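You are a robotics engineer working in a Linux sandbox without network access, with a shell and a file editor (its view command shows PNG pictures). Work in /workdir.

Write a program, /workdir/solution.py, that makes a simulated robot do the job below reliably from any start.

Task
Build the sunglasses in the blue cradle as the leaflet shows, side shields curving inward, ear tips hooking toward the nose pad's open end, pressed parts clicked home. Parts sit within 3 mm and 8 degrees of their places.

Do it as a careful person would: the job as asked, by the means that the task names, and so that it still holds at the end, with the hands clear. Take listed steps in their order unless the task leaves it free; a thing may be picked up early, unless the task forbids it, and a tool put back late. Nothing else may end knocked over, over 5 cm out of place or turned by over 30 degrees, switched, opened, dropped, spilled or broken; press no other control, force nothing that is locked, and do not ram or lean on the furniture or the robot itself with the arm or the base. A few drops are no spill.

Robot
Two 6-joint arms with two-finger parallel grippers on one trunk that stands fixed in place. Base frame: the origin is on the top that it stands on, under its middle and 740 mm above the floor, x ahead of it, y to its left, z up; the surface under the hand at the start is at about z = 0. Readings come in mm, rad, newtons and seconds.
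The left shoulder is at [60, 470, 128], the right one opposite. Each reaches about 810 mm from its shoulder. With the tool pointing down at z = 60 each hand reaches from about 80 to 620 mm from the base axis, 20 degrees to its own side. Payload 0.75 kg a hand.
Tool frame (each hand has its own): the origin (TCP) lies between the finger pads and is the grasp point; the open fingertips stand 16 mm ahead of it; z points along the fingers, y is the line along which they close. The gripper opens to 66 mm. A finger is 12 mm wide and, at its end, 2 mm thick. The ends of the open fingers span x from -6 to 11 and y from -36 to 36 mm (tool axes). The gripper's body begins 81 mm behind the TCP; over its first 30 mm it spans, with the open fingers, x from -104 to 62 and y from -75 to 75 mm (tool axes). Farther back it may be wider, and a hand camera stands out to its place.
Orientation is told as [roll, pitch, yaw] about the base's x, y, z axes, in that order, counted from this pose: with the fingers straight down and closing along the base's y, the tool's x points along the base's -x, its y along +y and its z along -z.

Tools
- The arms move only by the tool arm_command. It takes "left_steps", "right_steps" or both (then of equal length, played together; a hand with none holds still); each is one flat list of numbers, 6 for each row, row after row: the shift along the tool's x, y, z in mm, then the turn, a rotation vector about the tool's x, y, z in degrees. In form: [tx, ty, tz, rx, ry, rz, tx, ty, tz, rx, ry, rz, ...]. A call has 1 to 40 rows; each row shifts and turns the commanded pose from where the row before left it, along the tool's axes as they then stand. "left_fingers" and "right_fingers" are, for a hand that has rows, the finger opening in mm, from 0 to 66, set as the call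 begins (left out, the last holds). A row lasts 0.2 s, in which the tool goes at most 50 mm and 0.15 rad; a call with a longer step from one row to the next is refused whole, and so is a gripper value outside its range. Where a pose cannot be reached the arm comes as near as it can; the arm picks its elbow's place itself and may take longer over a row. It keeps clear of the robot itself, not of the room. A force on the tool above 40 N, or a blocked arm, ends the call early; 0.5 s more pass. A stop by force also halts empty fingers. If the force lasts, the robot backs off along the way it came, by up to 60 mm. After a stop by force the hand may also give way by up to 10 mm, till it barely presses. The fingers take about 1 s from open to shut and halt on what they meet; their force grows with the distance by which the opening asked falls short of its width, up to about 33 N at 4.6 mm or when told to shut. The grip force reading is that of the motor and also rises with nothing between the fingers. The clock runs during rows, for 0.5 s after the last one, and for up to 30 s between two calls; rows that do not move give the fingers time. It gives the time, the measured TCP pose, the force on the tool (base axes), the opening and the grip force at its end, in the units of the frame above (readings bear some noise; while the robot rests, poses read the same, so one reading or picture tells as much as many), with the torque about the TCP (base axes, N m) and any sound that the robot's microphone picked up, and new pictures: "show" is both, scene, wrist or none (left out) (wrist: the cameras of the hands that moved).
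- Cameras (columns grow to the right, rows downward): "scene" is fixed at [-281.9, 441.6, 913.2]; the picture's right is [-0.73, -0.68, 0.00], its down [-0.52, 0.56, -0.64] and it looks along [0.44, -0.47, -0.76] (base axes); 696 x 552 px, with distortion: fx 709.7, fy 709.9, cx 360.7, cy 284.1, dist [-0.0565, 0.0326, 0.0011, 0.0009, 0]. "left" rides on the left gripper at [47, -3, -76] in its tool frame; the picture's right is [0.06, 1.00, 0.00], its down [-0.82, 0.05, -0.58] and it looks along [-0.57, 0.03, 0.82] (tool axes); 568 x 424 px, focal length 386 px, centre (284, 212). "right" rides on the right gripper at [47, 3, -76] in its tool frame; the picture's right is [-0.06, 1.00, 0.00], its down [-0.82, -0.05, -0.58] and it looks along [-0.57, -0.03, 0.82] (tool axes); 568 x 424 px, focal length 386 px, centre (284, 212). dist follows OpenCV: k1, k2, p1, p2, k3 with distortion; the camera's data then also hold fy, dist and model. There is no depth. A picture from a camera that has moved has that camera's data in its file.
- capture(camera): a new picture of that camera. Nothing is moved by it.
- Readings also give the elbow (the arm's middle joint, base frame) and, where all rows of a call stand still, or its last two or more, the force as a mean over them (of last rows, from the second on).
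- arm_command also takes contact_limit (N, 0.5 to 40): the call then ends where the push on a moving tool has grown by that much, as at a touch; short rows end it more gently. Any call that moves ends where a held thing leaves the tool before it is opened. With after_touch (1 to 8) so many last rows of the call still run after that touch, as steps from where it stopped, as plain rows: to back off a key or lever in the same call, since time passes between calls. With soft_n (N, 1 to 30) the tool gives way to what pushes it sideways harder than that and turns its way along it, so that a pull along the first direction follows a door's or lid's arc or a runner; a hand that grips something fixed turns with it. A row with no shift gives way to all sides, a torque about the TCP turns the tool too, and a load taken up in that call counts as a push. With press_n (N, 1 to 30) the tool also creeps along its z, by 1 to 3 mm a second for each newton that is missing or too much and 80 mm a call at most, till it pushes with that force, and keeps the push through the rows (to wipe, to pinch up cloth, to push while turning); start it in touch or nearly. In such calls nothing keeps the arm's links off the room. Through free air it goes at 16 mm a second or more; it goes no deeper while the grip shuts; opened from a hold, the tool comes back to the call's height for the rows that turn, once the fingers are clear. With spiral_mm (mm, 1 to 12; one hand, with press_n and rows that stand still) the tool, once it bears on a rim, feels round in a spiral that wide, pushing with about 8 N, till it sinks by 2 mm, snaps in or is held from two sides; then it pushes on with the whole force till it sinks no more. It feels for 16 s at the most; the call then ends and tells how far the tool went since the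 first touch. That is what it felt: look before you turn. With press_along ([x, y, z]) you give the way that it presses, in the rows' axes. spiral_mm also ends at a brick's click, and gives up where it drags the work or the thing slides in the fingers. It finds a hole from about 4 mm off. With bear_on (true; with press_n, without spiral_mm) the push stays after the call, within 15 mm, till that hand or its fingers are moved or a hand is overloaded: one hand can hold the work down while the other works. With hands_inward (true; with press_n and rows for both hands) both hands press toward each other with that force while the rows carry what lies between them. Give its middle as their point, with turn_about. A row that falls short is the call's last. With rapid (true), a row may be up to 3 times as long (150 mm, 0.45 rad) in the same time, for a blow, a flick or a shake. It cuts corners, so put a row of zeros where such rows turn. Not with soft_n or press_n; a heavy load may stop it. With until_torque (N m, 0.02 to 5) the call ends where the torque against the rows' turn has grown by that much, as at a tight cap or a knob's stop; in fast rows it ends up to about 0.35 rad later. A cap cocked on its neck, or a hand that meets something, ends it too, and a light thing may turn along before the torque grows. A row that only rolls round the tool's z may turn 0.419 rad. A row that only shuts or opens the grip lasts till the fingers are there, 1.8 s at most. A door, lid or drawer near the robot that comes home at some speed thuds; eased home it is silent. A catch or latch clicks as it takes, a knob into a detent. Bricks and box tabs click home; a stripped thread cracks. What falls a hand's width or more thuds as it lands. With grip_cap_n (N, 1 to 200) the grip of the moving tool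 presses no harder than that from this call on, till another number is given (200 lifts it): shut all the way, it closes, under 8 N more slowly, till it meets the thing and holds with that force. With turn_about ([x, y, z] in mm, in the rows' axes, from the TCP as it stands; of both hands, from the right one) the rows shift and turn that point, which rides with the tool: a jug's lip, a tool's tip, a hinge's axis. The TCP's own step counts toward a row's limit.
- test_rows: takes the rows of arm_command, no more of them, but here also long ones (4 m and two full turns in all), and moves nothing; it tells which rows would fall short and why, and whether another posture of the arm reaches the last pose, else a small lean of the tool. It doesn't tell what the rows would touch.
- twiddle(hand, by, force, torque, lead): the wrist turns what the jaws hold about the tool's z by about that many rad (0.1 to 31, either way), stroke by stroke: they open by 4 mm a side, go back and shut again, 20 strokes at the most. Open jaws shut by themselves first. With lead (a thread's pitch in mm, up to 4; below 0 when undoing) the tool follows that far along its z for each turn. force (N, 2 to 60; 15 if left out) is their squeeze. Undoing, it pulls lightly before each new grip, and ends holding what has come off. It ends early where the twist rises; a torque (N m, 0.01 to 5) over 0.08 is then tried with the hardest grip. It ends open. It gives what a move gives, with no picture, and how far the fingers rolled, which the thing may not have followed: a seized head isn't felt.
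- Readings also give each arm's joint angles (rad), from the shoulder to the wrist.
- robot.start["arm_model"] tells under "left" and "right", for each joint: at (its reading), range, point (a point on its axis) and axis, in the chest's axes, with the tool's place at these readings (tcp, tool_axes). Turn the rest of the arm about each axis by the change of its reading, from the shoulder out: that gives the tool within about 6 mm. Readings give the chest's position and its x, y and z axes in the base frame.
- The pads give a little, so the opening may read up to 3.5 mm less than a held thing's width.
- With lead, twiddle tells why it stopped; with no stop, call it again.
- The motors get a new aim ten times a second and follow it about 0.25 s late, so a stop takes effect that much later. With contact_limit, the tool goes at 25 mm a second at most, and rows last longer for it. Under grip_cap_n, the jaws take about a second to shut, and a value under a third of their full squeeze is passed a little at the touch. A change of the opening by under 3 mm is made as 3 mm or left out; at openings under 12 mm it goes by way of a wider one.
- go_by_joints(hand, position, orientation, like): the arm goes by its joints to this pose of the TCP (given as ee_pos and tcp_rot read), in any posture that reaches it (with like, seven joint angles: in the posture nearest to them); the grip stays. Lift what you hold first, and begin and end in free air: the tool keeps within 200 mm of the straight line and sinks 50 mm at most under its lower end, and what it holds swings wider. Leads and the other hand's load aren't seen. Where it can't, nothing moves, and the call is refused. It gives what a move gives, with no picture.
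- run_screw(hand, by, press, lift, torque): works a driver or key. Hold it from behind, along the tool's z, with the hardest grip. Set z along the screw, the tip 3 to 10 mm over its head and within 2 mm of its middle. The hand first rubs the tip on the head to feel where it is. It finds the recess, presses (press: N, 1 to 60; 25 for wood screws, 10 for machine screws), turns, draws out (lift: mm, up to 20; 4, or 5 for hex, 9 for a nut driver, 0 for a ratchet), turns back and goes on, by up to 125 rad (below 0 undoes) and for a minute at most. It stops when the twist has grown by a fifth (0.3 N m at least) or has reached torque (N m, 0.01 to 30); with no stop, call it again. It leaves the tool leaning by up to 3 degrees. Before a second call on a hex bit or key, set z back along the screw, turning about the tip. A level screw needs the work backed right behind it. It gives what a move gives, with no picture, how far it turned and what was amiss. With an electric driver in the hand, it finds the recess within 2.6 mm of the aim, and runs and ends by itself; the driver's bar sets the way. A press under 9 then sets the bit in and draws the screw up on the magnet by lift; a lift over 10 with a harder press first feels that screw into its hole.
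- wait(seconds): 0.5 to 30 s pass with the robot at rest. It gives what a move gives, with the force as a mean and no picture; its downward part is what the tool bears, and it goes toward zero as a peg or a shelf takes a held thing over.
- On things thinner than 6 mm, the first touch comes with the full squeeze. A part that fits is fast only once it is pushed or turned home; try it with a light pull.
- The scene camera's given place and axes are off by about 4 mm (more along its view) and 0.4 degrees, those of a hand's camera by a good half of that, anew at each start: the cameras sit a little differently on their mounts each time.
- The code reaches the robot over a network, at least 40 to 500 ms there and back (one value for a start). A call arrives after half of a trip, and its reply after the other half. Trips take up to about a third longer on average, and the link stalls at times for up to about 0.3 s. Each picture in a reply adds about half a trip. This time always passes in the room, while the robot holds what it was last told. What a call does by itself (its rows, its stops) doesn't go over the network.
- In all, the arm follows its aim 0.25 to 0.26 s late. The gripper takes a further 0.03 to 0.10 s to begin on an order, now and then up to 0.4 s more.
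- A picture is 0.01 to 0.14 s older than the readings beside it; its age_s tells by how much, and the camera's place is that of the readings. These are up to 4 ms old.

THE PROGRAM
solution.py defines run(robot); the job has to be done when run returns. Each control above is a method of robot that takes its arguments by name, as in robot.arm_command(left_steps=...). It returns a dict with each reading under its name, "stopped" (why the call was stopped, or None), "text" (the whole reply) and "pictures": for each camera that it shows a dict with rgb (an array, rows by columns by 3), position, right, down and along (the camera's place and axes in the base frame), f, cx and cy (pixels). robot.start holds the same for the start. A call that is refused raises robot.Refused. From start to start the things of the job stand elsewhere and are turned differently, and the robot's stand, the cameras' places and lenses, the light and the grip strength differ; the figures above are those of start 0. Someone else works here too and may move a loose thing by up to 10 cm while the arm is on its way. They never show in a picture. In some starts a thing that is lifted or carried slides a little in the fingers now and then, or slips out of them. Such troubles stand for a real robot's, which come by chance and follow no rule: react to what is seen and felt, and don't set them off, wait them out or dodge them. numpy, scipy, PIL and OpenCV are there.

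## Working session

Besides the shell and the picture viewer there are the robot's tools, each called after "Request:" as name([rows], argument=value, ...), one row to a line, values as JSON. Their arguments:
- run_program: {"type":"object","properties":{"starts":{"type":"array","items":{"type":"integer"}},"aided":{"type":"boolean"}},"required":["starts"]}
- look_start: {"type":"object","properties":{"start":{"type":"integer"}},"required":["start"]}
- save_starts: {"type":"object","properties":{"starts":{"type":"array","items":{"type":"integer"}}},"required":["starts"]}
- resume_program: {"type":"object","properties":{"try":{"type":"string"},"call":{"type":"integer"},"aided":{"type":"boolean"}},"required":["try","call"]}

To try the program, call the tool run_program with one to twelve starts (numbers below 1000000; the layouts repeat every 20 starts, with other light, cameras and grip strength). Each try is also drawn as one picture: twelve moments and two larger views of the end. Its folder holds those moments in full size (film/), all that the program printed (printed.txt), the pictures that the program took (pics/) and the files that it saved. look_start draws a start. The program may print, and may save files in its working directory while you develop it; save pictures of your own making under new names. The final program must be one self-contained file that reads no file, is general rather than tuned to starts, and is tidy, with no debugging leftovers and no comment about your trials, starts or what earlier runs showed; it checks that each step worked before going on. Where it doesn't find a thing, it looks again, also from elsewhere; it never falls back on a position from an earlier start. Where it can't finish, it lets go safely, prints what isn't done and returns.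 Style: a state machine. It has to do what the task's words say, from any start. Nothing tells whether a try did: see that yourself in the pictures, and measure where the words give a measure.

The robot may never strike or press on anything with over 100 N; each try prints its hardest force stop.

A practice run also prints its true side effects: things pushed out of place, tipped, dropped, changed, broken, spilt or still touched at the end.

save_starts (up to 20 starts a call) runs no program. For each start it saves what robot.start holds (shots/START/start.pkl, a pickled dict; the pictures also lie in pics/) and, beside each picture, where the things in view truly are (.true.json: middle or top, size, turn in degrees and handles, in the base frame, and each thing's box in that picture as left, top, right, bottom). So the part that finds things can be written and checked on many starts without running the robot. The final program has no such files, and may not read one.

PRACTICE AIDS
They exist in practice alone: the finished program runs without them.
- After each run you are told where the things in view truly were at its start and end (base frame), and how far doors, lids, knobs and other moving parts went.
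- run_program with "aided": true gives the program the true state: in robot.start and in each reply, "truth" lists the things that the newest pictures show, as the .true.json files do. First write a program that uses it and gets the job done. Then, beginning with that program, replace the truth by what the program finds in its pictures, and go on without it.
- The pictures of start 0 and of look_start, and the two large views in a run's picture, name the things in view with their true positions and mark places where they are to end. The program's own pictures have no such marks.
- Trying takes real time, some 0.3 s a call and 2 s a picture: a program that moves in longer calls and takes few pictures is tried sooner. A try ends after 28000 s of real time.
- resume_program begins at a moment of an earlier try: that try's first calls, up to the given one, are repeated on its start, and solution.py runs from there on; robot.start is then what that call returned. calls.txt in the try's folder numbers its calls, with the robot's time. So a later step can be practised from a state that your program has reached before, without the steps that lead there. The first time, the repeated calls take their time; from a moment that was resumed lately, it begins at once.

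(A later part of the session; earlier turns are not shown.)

```bash
cd /workdir && cat src/e_plan.py
```

```text
# ---------------------------------------------------------------- the parts of the leaflet

@dataclass
class Pinch:
    """Two faces by which a part can be held: the middle between them, the line along which the fingers
    close, the width, and how far the fingertips may reach past the middle, the best first. Only a firm
    pinch is good enough for fitting the part; the others serve to move it or to turn it over."""
    middle: tuple
    axis: np.ndarray
    width: float
    depths: tuple
    cost: float = 0.0
    firm: bool = True


@dataclass(eq=False)
class Grasp:
    pinch: Pinch
    hand: np.ndarray            # the tool's pose in the part
    cost: float = 0.0


@dataclass(eq=False)
class Kind:
    """A kind of part. It is seated by 'grip' (pressed while held), by 'fingertips' (let go, then
    pressed from above) or by its own 'weight'."""
    shape: Shape
    pinches: list
    lead: float                 # height above its place at which it meets its mate
    entered: float              # height from which its mate guides it
    seated_by: str
    symmetries: tuple = (IDENTITY,)
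    soft: bool = False
    let_go: float = 0.0         # height above its place at which the fingers open

    def grasps(self):
        grasps = []
        for pinch, sense, swing in itertools.product(self.pinches, (1, -1), np.arange(0, 360, 10) * DEG):
            closing, along = sense * pinch.axis, turn(swing * pinch.axis) @ (X if pinch.axis[2] else -Z)
            for rank, depth in enumerate(pinch.depths):
                hand = pose(np.c_[np.cross(closing, along), closing, along], pinch.middle + depth * along)
                hand = hand @ shift(-FINGERTIP)
                if gap_between([(GRIPPER, hand), *fingers_at(hand, pinch.width + 1)], [(self.shape, IDENTITY)], 1) > 0:
                    grasps.append(Grasp(pinch, hand, pinch.cost + 0.7 * rank))
        return grasps


@dataclass(eq=False)
class Part:
    name: str
    kind: Kind
    place: np.ndarray           # where it belongs, in the frame
    store: np.ndarray = None    # where the board has a holder for it
    mate: 'Part' = None         # the temple that it goes on
    carrier: object = None      # gives the pose of what it rides on; None while it is not found
    local: np.ndarray = None
    clicked: bool = False
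    done: bool = False
    troubles: int = 0

    @property
    def placed(self):
        return self.carrier() @ self.local

    def ride(self, carrier, placed):
        self.carrier, self.local = carrier, inverse(carrier()) @ placed


HALF_TURN = pose(turn(np.pi * Z))


def leaflet_parts():
    """The parts in the leaflet's order. The nose pad's legs and the tips' hooks point along -x."""
    lens = Kind(lens_shape(), [Pinch((0, 0, 2), turn(k * np.pi / 4 * Z) @ X, 42, (1, -0.5)) for k in range(4)],
                3.0, 4.0, 'fingertips', let_go=4.0,
                symmetries=tuple(turned_about(2 * Z, flip * X) @ pose(turn(k * np.pi / 2 * Z))
                                 for flip in (0, np.pi) for k in range(4)))
    nose = Kind(nose_shape(), [Pinch((0, 0, 6.5), Y, 12.1, (2.5, 1)), Pinch((3, 0, 6.5), Y, 12.1, (2.5, 1), 0.6),
                               Pinch((-19.5, 0, 6.5), Y, 22, (2.5, 1), 2, False),
                               Pinch((0, 0, 5.5), Z, 11, (3, 1.5), 1, False)], 5.7, 0.0, 'fingertips', soft=True)
    shield = Kind(shield_shape(), [Pinch((0, 0, 15), Y, 11.1, (5, 2, -2)),
                                   Pinch((0, 10.9, 4.4), X, 49, (5, 3, 1), 1, False),
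                                   Pinch((0, -3.5, 11), X, 18.5, (1.5, 0), 3, False),
                                   Pinch((0, 0, 11), Z, 22, (2, 0), 1, False)], 91.0, 70.0, 'weight')
    parts = [Part(f'{name} lens', lens, shift(0, side * RIM_Y, 21), shift(PEDESTAL_X, side * PEDESTAL_Y, 21))
             for name, side in (('left', 1), ('right', -1))]
    parts.append(Part('nose pad', nose, shift(STUD_X, 0, 24)))
    temples, shields, tips = [], [], []
    for name, side, colour, tip_colour in (('left', 1, 'red', 'yellow'), ('right', -1, 'blue', 'green')):
        def at(height):
            return shift(SOCKET_X, side * SOCKET_Y, height)
        temple = Kind(temple_shape(colour), [Pinch((0, 0, 42), X, 11.8, (6, 2)), Pinch((0, 0, 42), Y, 4.6, (6, 3), 1)],
                      10.0, 4.0, 'grip', (IDENTITY, HALF_TURN))
        tip = Kind(tip_shape(tip_colour), [Pinch((0, 0, 10), Y, 9, (3, 1)), Pinch((0, 0, 8), X, 12.9, (3, 1), 1)],
                   14.5, 8.5, 'grip')
        temples.append(Part(f'{colour} temple', temple, at(20), shift(HOLDER_X, -side * HOLDER_Y, BOARD_TOP)))
        shields.append(Part(f'{name} shield', shield, at(30) @ (HALF_TURN if side > 0 else IDENTITY), mate=temples[-1]))
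        tips.append(Part(f'{tip_colour} ear tip', tip, at(106.5), shift(HOLDER_X, side * PEG_Y, 15), temples[-1]))
    return parts + temples + shields + tips


# ---------------------------------------------------------------- the room, and plans in it

CLEAR = 22.0        # mm kept from all things on the way between two places
STEEPEST = 53 * DEG
REGRIP = 12.0       # what setting a part down and gripping it anew counts for among the costs


def way_in(tool):
    """The most nearly downward direction that keeps a thing between the open fingers."""
    return unit(tool[2, 1] * tool[:3, 1] - Z)


@dataclass
class Plan:
    """How to take a part from one pose to another: to its place, or to where it can be gripped anew."""
    arm: Arm
    grasp: Grasp
    target: np.ndarray
    cost: float
    symmetry: np.ndarray = None     # how the part is turned in its place
    settled: np.ndarray = None      # how it comes to lie, if it is set down
    effort: float = 0.0             # what it will then still cost


class World:
    """Where things are, and what the arms can do among them."""

    def __init__(self, robot):
        self.calibration = Calibration()
        self.board, self.frame = self.calibration.board, self.calibration.frame
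        self.arms = [Arm(robot, name, self.calibration) for name in ('left', 'right')]
        self.parts = leaflet_parts()
        for part in self.parts:
            if part.store is not None:
                part.carrier, part.local = self.board, part.store
        self.furniture = [(TABLE, IDENTITY), (STANDS, IDENTITY)]
        self.board_found = False

    def held(self, arm):
        return [(part.kind.shape, part.local) for part in self.parts if part.carrier == arm.tool]

    def around(self, arm, without=None):
        """Everything but the board, the frame, and this arm with what it holds."""
        other = self.arms[arm is self.arms[0]]
        return [*self.furniture, *hand_at(other.side, other.tool()), *fingers_at(other.tool(), other.gap),
                *((part.kind.shape, part.placed) for part in self.parts
                  if part.carrier not in (None, arm.tool) and part is not without)]

    def scene(self, arm, without=None):
        return [(BOARD, self.board()), (FRAME, self.frame())] * self.board_found + self.around(arm, without)

    def take_in(self, picture):
        arm = self.arms[picture.side < 0]
        self.calibration.see_board(picture, seen_from(self.board(), self.around(arm)), self.held(arm))
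        return picture

    def look(self, arm):
        return self.take_in(arm.picture())

    def view(self, picture, without=None):
        arm, camera = self.arms[picture.side < 0], self.board() @ picture.camera
        fingers = fingers_at(camera @ inverse(self.calibration.mount(arm.side)), picture.gap)
        held = [(part.kind.shape, part.placed) for part in self.parts if part.carrier == arm.tool and part is not without]
        return View(picture, camera, self.scene(arm, without) + fingers + held)

    def floors(self, point):
        """The heights on which a thing with its middle at a point may lie."""
        fixed = [(BOARD, self.board()), (FRAME, self.frame()), (TABLE, IDENTITY)]
        rays = np.array([Z, Z + 0.024 * X, Z - 0.024 * X, Z + 0.024 * Y, Z - 0.024 * Y])
        heights = np.maximum(500 - cast(seen_from(pose(TOOL_DOWN, (*point[:2], 500)), fixed), rays)[0], 0)
        return sorted({3 * round(height / 3) for height in heights if height < max(point[2], heights.min() + 1)})

    def strain(self, arm, tool):
        """The cost of a tool pose to an arm; infinite where it is out of reach."""
        joints = self.calibration.joints(arm.side, tool)
        spare = to_spare(joints)
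        if spare < 0.04:
            return np.inf
        return 0.08 / spare + (size(tool[:2, 3] - shoulder(arm.side)[:2]) / 500) ** 3 + 0.1 * joints[5] ** 2

    def room(self, arm, tool, opening, scene, held=(), enough=CLEAR + 3):
        """The gap that a hand leaves to a scene. The gripper's body is known less well than its fingers."""
        tips = gap_between(fingers_at(tool, opening) + seen_from(inverse(tool), held), scene, enough)
        return gap_between(hand_at(arm.side, tool), scene, tips + 5) - 5

    def headroom(self, arm, tool, opening, scene, held=(), way=-Z):
        """How far back along its way in a hand is clear of all things; None if it cannot get there."""
        for height in range(30, 170, 10):
            raised = shift(-height * way) @ tool
            if np.isinf(self.strain(arm, raised)):
                break
            if self.room(arm, raised, opening, scene, held) >= CLEAR:
                return height
        return None

    def access(self, arm, part, placed, grasp):
        """The cost of coming to a part, or leaving it, with open fingers, and the best opening for that."""
        tool, scene = placed @ grasp.hand, self.scene(arm, part)
        best, way = (np.inf, None), way_in(tool)
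        if self.room(arm, tool, grasp.pinch.width, scene, enough=2) < 0.7:
            return best
        scene.append((part.kind.shape, placed))
        for slack in (16, 11, 7, 5):
            opening, least = min(grasp.pinch.width + slack, 66), 6.0
            for height in (0, 8, 20, 40, 70):
                wanted = min(1 + height / 12, 3)
                least = min(least, self.room(arm, shift(-height * way) @ tool, opening, scene, enough=6) + 1 - wanted)
                if least < 0.7:
                    break
            if least >= 0.7 and 3 / least < best[0]:
                best = 3 / least, opening
            if least > (slack - 5) / 2 - 2:
                break
        return best if best[1] and self.headroom(arm, tool, best[1], scene, way=way) else (np.inf, None)

    def cheapest(self, part, placed, plans, then=lambda plan: True):
        """The best of some plans that leaves room for the hand. placed is None for a part that is held."""
        best, picks = None, {}
        for plan in sorted(plans, key=lambda plan: plan.cost):
            if plan.cost == np.inf or best and plan.cost > best.cost - 2:
                break
            key = plan.arm, plan.grasp
            if key not in picks:
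                picks[key] = 1 if placed is None else self.access(plan.arm, part, placed, plan.grasp)[0]
            if np.isfinite(picks[key]):
                plan.cost += picks[key] + self.access(plan.arm, part, plan.target, plan.grasp)[0]
                if plan.cost < (best.cost if best else np.inf) and then(plan):
                    best = plan
        return best

    def picks(self, part, placed):
        """The arms and grasps that can reach a part at a pose, with their costs."""
        leaning = [(grasp, grasp.cost + tilt_cost(-placed[2, :3], grasp, 0.7)) for grasp in part.kind.grasps]
        picks = [(arm, grasp, cost + self.strain(arm, placed @ grasp.hand))
                 for grasp, cost in leaning if cost < np.inf for arm in self.arms]
        return [pick for pick in picks if pick[2] < np.inf]

    def plan_fitting(self, part, placed, picks):
        """The best plan that takes a part straight to its place."""
        plans, kind = [], part.kind
        for (arm, grasp, cost), symmetry in itertools.product(picks, kind.symmetries):
            target = self.frame() @ shift(0, 0, kind.let_go) @ part.place @ symmetry
            cost += 1.5 * tilt_cost(-target[2, :3], grasp) + 3 * (symmetry is not kind.symmetries[0])
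            if cost < np.inf and grasp.pinch.firm:
                cost += 3 * blindness(kind.shape, grasp) if part.mate else 0
                cost += max(self.strain(arm, shift(0, 0, up) @ target @ grasp.hand) for up in (0, kind.lead + 40))
                plans.append(Plan(arm, grasp, target, cost, symmetry))
        return self.cheapest(part, placed, plans)

    def free_spots(self, part):
        """A few points of the mat, well apart, with the most room for a part and the fingers."""
        probe = Shape([disc(0, 0, 1, 1, 80, 'mat', '', 4)])
        scene = [(HOLDERS, self.board()), *(thing for thing in self.around(self.arms[0], part) if thing[0] is not TABLE)]
        margin = min(part.kind.shape.radius, 30)
        grid = itertools.product(np.arange(BOARD_X[0] + margin + 5, BOARD_X[1] - margin, 10), range(-210, 211, 10))
        points = [apply(self.board(), (x, y, BOARD_TOP)) for x, y in grid]
        spots = []
        for room, point in best_of([(gap_between([(probe, shift(p))], scene, 45), p) for p in points], len(points)):
            if room > margin + 4 and all(size(point - other) > 70 for _, other in spots):
                spots.append((room, point))
        return spots[:6]

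    def plan_resting(self, part, placed, picks):
        """The best plan that sets a part down where, and how, it is easier to take on from."""
        shape, plans, spots = part.kind.shape, [], self.free_spots(part)
        least, onward = efforts(part.kind)
        sides = [(face, effort) for face, effort in zip(shape.resting_faces, least) if effort < np.inf]
        for (arm, grasp, cost), (face, effort) in itertools.product(picks, sides):
            down, trouble = stance(shape, face, grasp)
            for (room, spot), yaw in itertools.product(spots * bool(trouble < np.inf), np.arange(0, 360, 30) * DEG):
                settled = lying(shape, face, yaw, spot, spot[2])
                target = settled @ turned_about(shape.middle, turn_vector(turn_between(down, face)))
                target = shift(0, 0, spot[2] - bottom(shape, target)) @ target
                total = (cost + trouble + effort + 30 / room + self.strain(arm, target @ grasp.hand)
                         + size(spot[:2] - (self.frame() @ part.place)[:2, 3]) / 300)
                plans.append(Plan(arm, grasp, target, total, settled=settled, effort=effort))
        outcomes = {}

        def leads_on(plan):
            key = plan.settled.tobytes()
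            if key not in outcomes:
                picks = self.picks(part, plan.settled)
                if plan.effort < REGRIP:
                    outcomes[key] = self.plan_fitting(part, plan.settled, picks)
                else:
                    outcomes[key] = any(self.access(arm, part, plan.settled, grasp)[1] for arm, grasp, cost in picks
                                        if cost + onward[grasp] < plan.effort + 4)
            return outcomes[key]
        return self.cheapest(part, placed, plans, leads_on)

    def plan(self, part, placed, picks):
        return self.plan_fitting(part, placed, picks) or self.plan_resting(part, placed, picks)

    def lookouts(self, point):
        """An arm and the tool poses from which its camera sees a point freely, from several sides."""
        def poses(arm):
            scene, radial = self.scene(arm), np.arctan2(*(point - shoulder(arm.side))[1::-1])
            for azimuth, pitch in ((60, 12), (-35, 0), (125, 0), (-110, 0), (15, 30), (90, 28), (-70, 28)):
                for distance in (230, 280, 340):
                    tool = looking_at(point, distance, radial + azimuth * arm.side * DEG, pitch * DEG)
                    camera = tool @ MOUNTS[arm.side]
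                    if (self.strain(arm, tool) < np.inf and self.room(arm, tool, 66, scene) >= CLEAR
                            and cast(seen_from(camera, scene), Z[None])[0][0] > distance - 25):
                        yield tool
                        break
        choices = [(arm, list(poses(arm))) for arm in self.arms]
        return max(choices, key=lambda choice: min(len(choice[1]), 3) + choice[0].side * point[1] / 1000)

    def park(self, arms):
        for arm in arms:
            parked = pose(tool_rotation(0), (260, 400 * arm.side, 230))
            if size(arm.error(parked)) > 40:
                self.travel(arm, parked)

    def travel(self, arm, tool):
        """Takes a hand to a pose by a way that is clear of all things."""
        scene, held, opening = self.scene(arm), self.held(arm), arm.gap
        ends = [arm.tool(), tool]
        margin = min(CLEAR, *(self.room(arm, end, opening, scene, held) for end in ends)) - 3
        random, level = np.random.default_rng(0), max(end[2, 3] for end in ends)
        for attempt in range(150):
            lift, stray = 25 * (attempt % 8), 8 * (attempt // 8)
            vias = [shift(*random.normal(0, stray, 2), level + lift - end[2, 3]) @ end for end in ends] * (attempt > 0)
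            postures = [self.calibration.joints(arm.side, via) for via in (ends[0], *vias, tool)]
            steps = (step for a, b in zip(postures, postures[1:]) for step in between(arm.side, a, b))
            if min(map(to_spare, postures[1:])) > 0.02 and all(
                    self.room(arm, self.calibration.tool(arm.side, step), opening, scene, held) >= margin for step in steps):
                arm.follow(postures[1:])
                if arm.adrift and self.room(arm, tool, opening, scene, held, 60) > 50:
                    arm.anchor()
                return
        raise Trouble('there is no clear way for the hand')


def tilt_cost(down, grasp, sideways=0.3):
    """The cost of the tool's lean when this direction of the part is down."""
    lean = angle(down, grasp.hand[:3, 2])
    return (lean / 0.6) ** 2 if lean < STEEPEST and abs(down @ grasp.hand[:3, 1]) < sideways else np.inf


def blindness(shape, grasp):
    """How much of the space just under a held part the hand's camera cannot see."""
    camera = grasp.hand @ MOUNTS[1]
    points = apply(inverse(camera), [(0, 0, -depth) for depth in (5, 9, 14, 20, 28)])
    scene = seen_from(camera, [(shape, IDENTITY), *fingers_at(grasp.hand, grasp.pinch.width)])
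    return (cast(scene, points / points[:, 2:])[0] < points[:, 2]).mean()


def stance(shape, face, grasp):
    """The best way to let a part go so that it settles on a face: its direction that is down, and the cost."""
    ways = [(face, np.inf)]
    for lean in np.array([0, 12, -12, 24, -24]) * DEG:
        down = turn(lean * grasp.hand[:3, 1]) @ face
        if tilt_cost(down, grasp) < np.inf and shape.falls_back(face, down):
            ways.append((down, tilt_cost(down, grasp) + (lean / 0.3) ** 2))
    return min(ways, key=lambda way: way[1])


@functools.cache
def efforts(kind):
    """The least cost of taking a part to its place, regrips included: from each face that it rests on,
    and from each grasp."""
    sides, grasps = kind.shape.resting_faces, kind.grasps
    lift = np.array([[grasp.cost + tilt_cost(face, grasp, 0.7) for grasp in grasps] for face in sides])
    rest = np.array([[stance(kind.shape, face, grasp)[1] for grasp in grasps] for face in sides])
    onward = np.array([min(tilt_cost(-symmetry[2, :3], grasp) for symmetry in kind.symmetries)
                       if grasp.pinch.firm else np.inf for grasp in grasps])
    for _ in range(3):
        effort = (lift + onward).min(1)
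        onward = np.minimum(onward, REGRIP + (rest + effort[:, None]).min(0))
    return effort, dict(zip(grasps, onward))
```

```bash
cd /workdir && cat src/f_job.py && cat dev/trace.py
```

```text
# ---------------------------------------------------------------- the state machine

MOST_TROUBLES = 10          # for one part, before the job is given up
FIRM = 31.0                 # N: the press that clicks a part home
FEELERS = [(0, 0), (0.7, 0), (-0.7, 0), (0, 0.6), (0, -0.6), (1.4, 0), (-1.4, 0)]    # mm beside a mouth, in turn


def upright_spread(placed, point, spreads, across=Y):
    """The spread of a part's pose about a point: along two level axes, the second near across, and up."""
    forth = unit(np.cross(across, Z))
    return spread_about(spreads, inverse(placed) @ pose(np.c_[forth, np.cross(Z, forth), Z], point))


class Job:
    """Each state is a method that gives the next state. A Trouble in any of them leads to recover."""

    def __init__(self, robot):
        self.world = World(robot)
        self.part, self.plan, self.gripped = self.world.parts[0], None, None
        self.surveys, self.overview = 0, []

    def run(self):
        state = self.survey
        while state:
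            try:
                state = state()
            except Trouble as trouble:
                print(f'{self.part.name}: {trouble}')
                self.part.troubles += 1
                state = self.recover if self.part.troubles < MOST_TROUBLES + 3 else None
        missing = [part.name for part in self.world.parts if not part.done]
        print('Not done: ' + ', '.join(missing) if missing else 'The sunglasses are built.')

    # -------- finding

    def survey(self):
        """Looks over the table with both hands, from other places each time."""
        world, random = self.world, np.random.default_rng(self.surveys)
        self.surveys, self.overview, world.board_found = self.surveys + 1, [], False
        for views in ([((185, 90), 350, 35), ((185, 270), 350, 35)], [((400, 100), 400, 0), ((170, 60), 260, 12)]):
            for arm in reversed(world.arms):
                if not world.held(arm):
                    arm.grip(66)
                for (x, y), distance, pitch in views:
                    strays = random.uniform(-1, 1, (4, 3)) * (30, 40, 0.4) * (self.surveys > 1)
                    tools = [looking_at((x + dx, y * arm.side + dy, 0), distance, yaw, pitch * DEG) for dx, dy, yaw in strays]
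                    world.travel(arm, min(tools, key=lambda tool: world.strain(arm, tool)))
                    self.overview.append(self.find_board(arm))
                if views[0][1] > 350:
                    world.park([arm])
        if sum(picture.shows_board for picture in self.overview) < 4:
            world.board_found = False
            raise Trouble('the board is not seen')
        leaflet = find_leaflet([world.view(picture) for picture in self.overview])
        if leaflet is not None:
            world.furniture[2:] = [(LEAFLET, leaflet)]
        return self.carry if self.holder() else self.find

    def find_board(self, arm):
        """One picture of the survey; the board is sought in all of it if it is not where it was."""
        world, picture = self.world, arm.picture()
        if not arm.seated and not world.held(arm):
            arm.seated = world.calibration.see_fingers(picture)
        if self.surveys > 1 or world.board_found:
            world.take_in(picture)
        if not picture.shows_board and not world.board_found:
            world.calibration.place_board(guess_board(picture, arm.tool() @ world.calibration.mount(arm.side)))
            world.take_in(picture)
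        world.board_found |= picture.shows_board
        return picture

    def find(self):
        """Takes a close look at what the survey shows of the parts that are missing."""
        world = self.world
        for part in world.parts:
            if part.carrier is None:
                points = sightings(part.kind.shape, [world.view(picture) for picture in self.overview])
                any(self.identify(part, point) for point in points[:5])
        if self.part.carrier is None:
            raise Trouble('it is not found')
        return self.choose

    def identify(self, part, point):
        """Finds how a part lies near a point, from as many sides as it takes to be sure."""
        world, shape, pictures, placed = self.world, part.kind.shape, [], None
        part.carrier = None
        arm, tools = world.lookouts(point)
        world.park(other for other in world.arms if other is not arm)
        arm.grip(66)
        for tool in tools[:5]:
            world.travel(arm, tool)
            pictures.append(world.look(arm))
            if len(pictures) > 1:
                views = [world.view(picture) for picture in pictures]
                near = [seen for seen in sightings(shape, views) if size(seen - point) < 35]
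                middle = near[0] if near else point
                placed, lead = recognise(shape, middle, world.floors(middle), views)
                if lead > 0.12 if placed is not None else len(pictures) > 1 + bool(near):
                    break
        if placed is not None:
            part.ride(world.board, placed)
        return placed is not None

    def sight(self, arm, part, spreads, point=None):
        """Takes a picture and finds a part that stands still in it, near where it is thought to be."""
        view, placed = self.world.view(self.world.look(arm), part), part.placed
        point = apply(placed, part.kind.shape.middle) if point is None else point
        return track(part.kind.shape, placed, upright_spread(placed, point, spreads), view)

    # -------- taking

    def choose(self):
        """Turns to the next part of the leaflet and plans how to move it."""
        world = self.world
        waiting = [part for part in world.parts if not part.done]
        if not waiting:
            return self.finish
        part = self.part = waiting[0]
        if part.carrier is None:
            return self.survey
        for twin in waiting[1:]:
            if twin.kind is part.kind and twin.carrier and twin.placed[1, 3] > part.placed[1, 3]:
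                (part.carrier, part.local), (twin.carrier, twin.local) = ((twin.carrier, twin.local),
                                                                          (part.carrier, part.local))
        world.park(world.arms)
        self.plan = world.plan(part, part.placed, world.picks(part, part.placed))
        if not self.plan:
            part.carrier = None
            raise Trouble('there is no way to grip it')
        return self.pick

    def pick(self):
        """Comes down on the part with open fingers, watching it, and grips it."""
        world, part, arm, grasp = self.world, self.part, self.plan.arm, self.plan.grasp
        way, opening = way_in(part.placed @ grasp.hand), world.access(arm, part, part.placed, grasp)[1]

        def hand(height):
            return shift(-height * way) @ part.placed @ grasp.hand

        arm.grip(opening)
        hover = world.headroom(arm, hand(0), opening, world.scene(arm), way=way)
        world.travel(arm, hand(hover + 12))
        arm.reach(hand(hover))
        for height in (hover, 16):
            arm.lower(hand(height), way=way, near=4)
            placed = self.sight(arm, part, [2, 2, 0.3, 0.03, 0.03, 0.05])
            if placed is not None:
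                part.ride(world.board, placed)
            elif height < hover or in_view(arm, apply(part.placed, grasp.pinch.middle)):
                part.carrier = None
                raise Trouble('it is not where it was')
        if arm.lower(hand(0), way=way, stride=5) > 2:
            raise Trouble('the fingers met something on the way down')
        arm.grip(0, 8 if part.kind.soft else 200)
        if not self.grips():
            arm.grip(opening)
            raise Trouble('the fingers did not close on it')
        return self.lift

    def grips(self):
        return -3.5 < self.plan.arm.gap - self.plan.grasp.pinch.width < 1.5

    def holder(self):
        return self.plan.arm if self.plan and self.part.carrier == self.plan.arm.tool else None

    def lift(self):
        """Measures the part in the fingers while its height is known, and lifts it clear."""
        world, part, arm, pinch = self.world, self.part, self.plan.arm, self.plan.grasp.pinch
        part.ride(arm.tool, part.placed)
        part.local = self.gripped = between_pads(part.local, pinch)
        self.watch(self.world.look(arm), [1.5, 0.5, 0.4, 0.03, 0.04, 0.03])
        self.gripped = part.local
        world.calibration.after_contact(0.5)
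        self.withdraw(arm)
        if not self.grips() or not self.watch(world.look(arm)):
            raise Trouble('it is not seen in the fingers')
        return self.carry

    def watch(self, picture, spreads=(0.4, 0.5, 0.8, 0.03, 0.02, 0.03)):
        """Finds the held part in a picture: as it was gripped, or else slid in the fingers."""
        part, arm = self.part, self.plan.arm
        shape, view, tool = part.kind.shape, self.world.view(picture, part), arm.tool()
        guess, fits, pinch = tool @ self.gripped, [], self.plan.grasp.pinch
        if part.kind.soft:
            shape = shape.squashed(pinch.middle, pinch.axis, min(arm.gap / pinch.width, 1))
        for widths in (spreads, (3, 0.5, 4, 0.04, 0.2, 0.04)):
            placed = track(shape, guess, upright_spread(guess, apply(tool, FINGERTIP), widths, tool[:3, 1]), view)
            fits.append(-1 if placed is None else agreement(shape, placed, [view], 1.5))
            if fits[-1] > max([-1, *(fit + 0.15 for fit in fits[:-1])]):
                part.ride(arm.tool, placed)
                self.gripped = part.local if widths is not spreads else self.gripped
            if fits[-1] > 0.8:
                break
        return max(fits) >= 0

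    def withdraw(self, arm):
        """Takes a hand straight up until it is clear of all things."""
        world = self.world
        hand = arm, arm.tool(), arm.gap, world.scene(arm), world.held(arm)
        if world.room(*hand) < CLEAR:
            arm.rise(world.headroom(*hand) or 60)

    # -------- carrying and fitting

    def carry(self):
        """Takes the held part above where it is to go; plans anew if it sits otherwise than planned."""
        world, part, arm = self.world, self.part, self.plan.arm
        slid = to_twist(part.local @ self.plan.grasp.hand)
        if size(slid[3:]) > 8 * DEG or size(apply(from_twist(slid), FINGERTIP) - FINGERTIP) > 4:
            grasp = Grasp(self.plan.grasp.pinch, inverse(part.local))
            self.plan = world.plan(part, None, [(arm, grasp, 0)]) or self.plan
        hover = world.headroom(arm, self.holding(0), arm.gap, world.scene(arm), world.held(arm)) or 60
        world.travel(arm, self.holding(hover + 15))
        arm.reach(self.holding(hover), part.local[:3, 3])
        return self.set_down if self.plan.symmetry is None else self.insert

    def holding(self, height, aside=(0, 0)):
        """The tool pose that has the held part so far above where it is to go."""
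        part, plan = self.part, self.plan
        if plan.symmetry is None:
            return shift(*aside, height) @ plan.target @ inverse(part.local)
        place = self.world.frame() @ part.place
        if part.mate:
            top = apply(part.mate.placed, (0, 0, place[2, 3] + min(height, part.kind.lead) - part.mate.placed[2, 3]))
            place[:2, 3] = top[:2]
        return place @ shift(*aside, height) @ plan.symmetry @ inverse(part.local)

    def sight_mouth(self):
        """One picture that shows the held part together with what it goes on."""
        world, mate = self.world, self.part.mate
        picture = world.look(self.plan.arm)
        if not self.grips() or not self.watch(picture):
            raise Trouble('it is not seen in the fingers')
        if not picture.shows_board:
            world.board_found = False
            raise Trouble('the frame is not seen')
        if mate:
            seated = world.frame() @ mate.place
            spread = upright_spread(seated, seated[:3, 3], [0.3, 0.3, 0.2, 0.006, 0.006, 0.01])
            placed = track(mate.kind.shape, seated, spread, world.view(picture, mate))
            mate.ride(world.frame, seated if placed is None else placed)

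    def sink(self, height, aside=(0, 0), **options):
        """Lowers the held part to a height above its place; gives the distance that is left."""
        return self.plan.arm.lower(self.holding(height, aside), self.part.local[:3, 3], **options)

    def insert(self):
        """Aims the part at its mouth, feels it in, and presses it home if that is done in the grip."""
        part, kind, arm = self.part, self.part.kind, self.plan.arm
        clicks = arm.clicks
        for aside in FEELERS:
            for above, near in ((16, 4), (5, 1.5)):
                self.sink(kind.lead + above, aside, near=near)
                self.sight_mouth()
            self.sink(max(kind.lead + 1.5, kind.let_go), aside, stride=2)
            if self.sink(kind.entered, aside, stride=2.5) < 2.5:
                break
            arm.rise(kind.lead + 22 - (arm.error(self.holding(0)) @ -Z))
            self.world.calibration.after_contact(0.5)
        else:
            raise Trouble('it does not go in')
        if kind.seated_by == 'grip':
            self.sink(-4, aside, stride=2, press=FIRM, within=9)
            if arm.clicks == clicks:
                raise Trouble('it does not click')
        elif self.sink(kind.let_go, aside, stride=8, near=1) > 4:
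            raise Trouble('it sticks on the way down')
        part.clicked = arm.clicks > clicks
        self.let_go(self.world.frame, self.world.frame() @ part.place)
        return self.check

    def let_go(self, carrier, placed):
        world, part, arm, pinch = self.world, self.part, self.plan.arm, self.plan.grasp.pinch
        opening = world.access(arm, part, part.placed, Grasp(pinch, inverse(part.local)))[1]
        part.ride(carrier, placed)
        arm.grip(opening or pinch.width + 6)
        world.calibration.after_contact()
        self.withdraw(arm)

    def set_down(self):
        """Puts the part on the mat, from where it can be gripped better."""
        part = self.part
        self.sink(14, near=4)
        self.sight_mouth()
        self.sink(bottom(part.kind.shape, self.plan.settled) - bottom(part.kind.shape, self.plan.target) - 0.5, stride=3)
        self.let_go(self.world.board, self.plan.settled)
        part.troubles += 1
        if part.troubles >= MOST_TROUBLES or not self.identify(part, apply(part.placed, part.kind.shape.middle)):
            raise Trouble('it does not lie as it was put down')
        return self.choose

    def check(self):
        """Looks whether the part is in its place, and goes on by what is still to do."""
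        world, part = self.world, self.part
        if not part.clicked:
            place = world.frame() @ part.place
            placed = self.sight(self.plan.arm, part, [1, 1, 1.5, 0.05, 0.05, 0.04])
            away = to_twist(inverse(place) @ placed) if placed is not None else np.full(6, np.inf)
            pressable = part.kind.seated_by == 'fingertips'
            if size(away[:2]) > 2.5 or away[2] > (6 if pressable else 2.5) or size(away[3:]) > (12 if pressable else 7) * DEG:
                self.identify(part, apply(place, part.kind.shape.middle))
                raise Trouble('it is not in its place')
            if pressable:
                return self.press
        part.done = True
        return self.choose

    def press(self):
        """Clicks the part home with the shut fingertips."""
        world, part, arm = self.world, self.part, self.plan.arm
        top, clicks = part.kind.shape.vertices[:, 2].max(), arm.clicks
        yaws = [pose(tool_rotation(yaw)) @ shift(-FINGERTIP) for yaw in np.arange(0, 360, 15) * DEG]

        def hand(turned, height):
            return shift(apply(world.frame() @ part.place, (0, 0, top + height))) @ turned

        turned = min(yaws, key=lambda turned: world.strain(arm, hand(turned, 0))
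                     + size(turn_vector(arm.tool()[:3, :3].T @ turned[:3, :3]))
                     + 20 * (world.room(arm, hand(turned, 0), 0, world.scene(arm, part), enough=3) < 2))
        arm.grip(0)
        hover = world.headroom(arm, hand(turned, 0), 0, world.scene(arm)) or 60
        world.travel(arm, hand(turned, hover + 12))
        arm.reach(hand(turned, hover))
        arm.lower(hand(turned, 12), near=4)
        world.look(arm)
        arm.lower(hand(turned, 4), stride=5, near=1.5)
        arm.lower(hand(turned, -5), stride=2, press=FIRM, within=11)
        part.clicked = arm.clicks > clicks
        world.calibration.after_contact()
        self.withdraw(arm)
        if not part.clicked:
            arm.grip(66)
            part.troubles += 1
            if part.troubles >= MOST_TROUBLES:
                raise Trouble('it does not click')
        return self.check

    # -------- trouble, and the end

    def recover(self):
        """Frees the hands, sees whether the part is still held, and picks up the job from there."""
        world, part = self.world, self.part
        if self.holder() and not self.grips():
            part.carrier = None
        for arm in world.arms:
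            self.withdraw(arm)
        if part.troubles >= MOST_TROUBLES:
            return self.finish
        if not world.board_found:
            return self.survey
        return self.carry if self.holder() else self.choose

    def finish(self):
        """Puts down what is still held and takes the hands away."""
        world, part, arm = self.world, self.part, self.holder()
        if arm:
            shape, placed = part.kind.shape, part.placed
            spot = min((spot for _, spot in world.free_spots(part)), key=lambda spot: size(spot - placed[:3, 3]))
            target = shift(*(spot - apply(placed, shape.middle))[:2], spot[2] - bottom(shape, placed)) @ placed
            self.plan = Plan(arm, self.plan.grasp, target, 0)
            world.travel(arm, self.holding(120))
            self.sink(0)
            self.let_go(world.board, target)
        world.park(world.arms)


def in_view(arm, point):
    """Whether a point is well inside the picture of a hand's camera."""
    return angle(apply(inverse(arm.tool() @ MOUNTS[arm.side]), point), Z) < 24 * DEG


def between_pads(local, pinch):
    """A part's pose in the tool once the fingers have squared and centred it."""
    axis, middle = local[:3, :3] @ pinch.axis, apply(local, pinch.middle)
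    squared = turned_about(middle, turn_vector(turn_between(axis, np.sign(axis[1]) * Y))) @ local
    return shift(0, -middle[1], 0) @ squared


def run(robot):
    Job(robot).run()


# ================= development wrapper (not part of the final program)
import builtins,re,time,pickle,traceback
_log=open('log.txt','w',buffering=1); np.set_printoptions(precision=2,suppress=True,linewidth=250)
def log(*a): builtins.print(re.sub(r'\[ ','[',re.sub(' +',' ',' '.join(map(str,a)))),file=_log)
def print(*a): builtins.print(*a); log('!!',*a)
class D: job=None; n=0; calls=0; view=None; fits=[]; steps=False; save=True
def tw(m): return to_twist(m)*[1,1,1,57.3,57.3,57.3]
def wrap(owner,name,before=None,after=None):
    f=getattr(owner,name) if owner else globals()[name]
    @functools.wraps(f)
    def g(*a,**k):
        if before: before(*a,**k)
        r=f(*a,**k)
        if after: after(r,*a,**k)
        return r
    setattr(owner,name,g) if owner else globals().__setitem__(name,g)
def draw(pic,scene,name,ks):
    im=cv2.resize(np.ascontiguousarray(pic.rgb),None,fx=2,fy=2,interpolation=cv2.INTER_CUBIC)
    for k in ks:
        e=pic.edges(scene,k)
        for p,o in zip(pic.project(apply(scene[k][1],e.points)),e.outline):
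            cv2.circle(im,tuple(int(v) for v in ((p+.5)*2-.5)*16),12,(255,0,255) if o else (0,255,0),-1,cv2.LINE_AA,4)
    cv2.imwrite(name+'.jpg',im[::-1,::-1,::-1],[1,88])
def now(): return max(a.reply['time_s'] for a in D.job.world.arms)
def _state(name):
    def b(self): D.job=self; log(f'== {name} [{self.part.name}] t={now():.0f} call={D.calls} cpu={time.process_time():.0f} wall={time.strftime("%H:%M:%S")}')
    return b
for _n in 'survey find choose pick lift carry insert set_down check press recover finish'.split(): wrap(Job,_n,_state(_n))
def _call(r,a,control,**k):
    extra=[l for l in a.reply['text'].split('\n') if not l.startswith(('left','right','chest','time_s','picture'))]
    if extra and not k.get('show'): log('   reply',extra)
def _count(a,control,**k): D.calls+=1
wrap(Arm,'call',_count,_call)
def _pic(p,a): D.n+=1; p.n=D.n; D.truth=a.reply.get('truth')
wrap(Arm,'picture',None,_pic)
def _fb(r,c,p,st,h,search): p.tries=getattr(p,'tries',[])+[(search,round(float(r[0]),2),r[1])]
wrap(Calibration,'fit_board',None,_fb)
def _take(p,w,_):
    log(f' pic {p.n} {"L" if p.side>0 else "R"}',p.shows_board,p.tries,'board',w.board()[:2,3],'%.1f'%tw(w.board())[5],'frame',tw(inverse(w.board())@w.frame())[[0,1,5]])
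    if not p.shows_board or D.job.surveys and len(D.job.overview)<8:
        v=w.view(p); draw(p,seen_from(v.camera,[(BOARD,w.board()),(FRAME,w.frame())]+v.others),f'o{p.n:03d}_board',[0,1])
wrap(World,'take_in',None,_take)
def _track(r,shape,guess,spread,view):
    w=D.job.world; p=view.picture; P=guess if r is None else r; p.k=getattr(p,'k',0)+1
    m=apply(P,shape.middle)-apply(guess,shape.middle)
    log(f'   track {shape.material}','NONE' if r is None else '','moved',m,turn_vector(P[:3,:3]@guess[:3,:3].T)*57.3,'at',apply(inverse(w.frame())@P,(0,0,0)),'out %.2f/%.2f filled %.2f'%(agreement(shape,P,[view]),agreement(shape,P,[view],1.5),Evidence(view,shape,guess,14).filled(P)))
    draw(p,seen_from(view.camera,[(shape,P)]+view.others),f'o{p.n:03d}_{p.k}{shape.material}',[0,2])
    if D.save: pickle.dump(dict(rgb=p.rgb,f=p.focal,c=p.centre,side=p.side,gap=p.gap,camera=view.camera,guess=guess,spread=spread,result=r,shape=key(shape),others=[(key(s),m) for s,m in view.others]),open(f't{p.n:03d}_{p.k}.pkl','wb'))
def key(s):
    for n in 'BOARD FRAME TABLE LEAFLET STANDS GRIPPER LINK'.split():
        if s is globals()[n]: return n
    for k in (-1,1):
        if s is FINGERS[k]: return k
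    return s.material
wrap(None,'track',None,_track)
def _rec(r,shape,middle,floors,views):
    P,lead=r; w=D.job.world
    log('   recognise',shape.material,floors,len(views),'lead %.2f'%lead,None if P is None else (apply(P,shape.middle),'tilt %.0f yaw %.0f'%(angle(P[:3,2],Z)/DEG,np.arctan2(P[1,0],P[0,0])/DEG)))
    if P is not None:
        for v in views: draw(v.picture,seen_from(v.camera,[(shape,P)]+v.others),f'o{v.picture.n:03d}_rec',[0])
wrap(None,'recognise',None,_rec)
wrap(None,'sightings',None,lambda r,s,v:log('   sightings',s.material,[p.round() for p in r[:5]]))
wrap(None,'find_leaflet',None,lambda r,v:log('   leaflet',None if r is None else tw(r)))
def _plan(pl,w,part,placed,picks):
    if pl is None: return log('   plan NONE')
    g=pl.grasp; a=(part.placed@g.hand); b=pl.target@g.hand
    log(f'   plan {pl.arm.name} pinch {g.pinch.axis} {g.pinch.width} tilt {angle(a[:3,2],-Z)/DEG:.0f}>{angle(b[:3,2],-Z)/DEG:.0f} cost {pl.cost:.1f}','REST' if pl.symmetry is None else '')
wrap(World,'plan',None,_plan)
_lower=Arm.lower
def lower(a,tool,point=FINGERTIP,**k):
    c,go,rows=D.calls,Arm.go,[]
    def traced(self,aim): go(self,aim); rows.append('%.1f,%.1f,%.1f/%.0f'%(*self.error(tool,point),self.force[2]))
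    Arm.go=traced
    try: r=_lower(a,tool,point,**k)
    finally: Arm.go=go
    log(f'   lower left {r:.1f} err',a.error(tool,point)[:2],'rot',turn_vector(tool[:3,:3]@a.tool()[:3,:3].T)*57.3,'n',D.calls-c,'F',a.force,'gap',a.gap)
    if k.get('stride',7)<=2.5 or r>k.get('near',.5)+.5: log('      steps',' '.join(rows))
    return r
Arm.lower=lower
_rise=Arm.rise
def rise(a,height):
    top,go,rows=shift(0,0,height)@a.tool(),Arm.go,[]
    def traced(self,aim): go(self,aim); rows.append(self.error(top))
    Arm.go=traced
    try: _rise(a,height)
    finally: Arm.go=go
    log(f'   rise {height:.0f} n {len(rows)} worst',np.abs(np.array(rows))[:,:2].max(0),'gap',a.gap)
Arm.rise=rise
wrap(Arm,'grip',None,lambda r,a,o,s=200:log(f'   grip {o} -> {a.gap}'))
wrap(World,'travel',None,lambda r,w,a,t:log(f'   travel {a.name} to',t[:3,3].round(),'err',a.error(t).round(1)))
wrap(Arm,'anchor',lambda a:log('   anchor lag',tw(inverse(a.reading)@a.aim)),lambda r,a:log('   anchored',not a.adrift,tw(inverse(a.reading)@a.aim)))
_run=run
def run(robot):
    try: _run(robot)
    except Exception: log(traceback.format_exc()); raise
    log('end t',now(),'calls',D.calls,'pics',D.n,'cpu %.0f'%time.process_time())
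```

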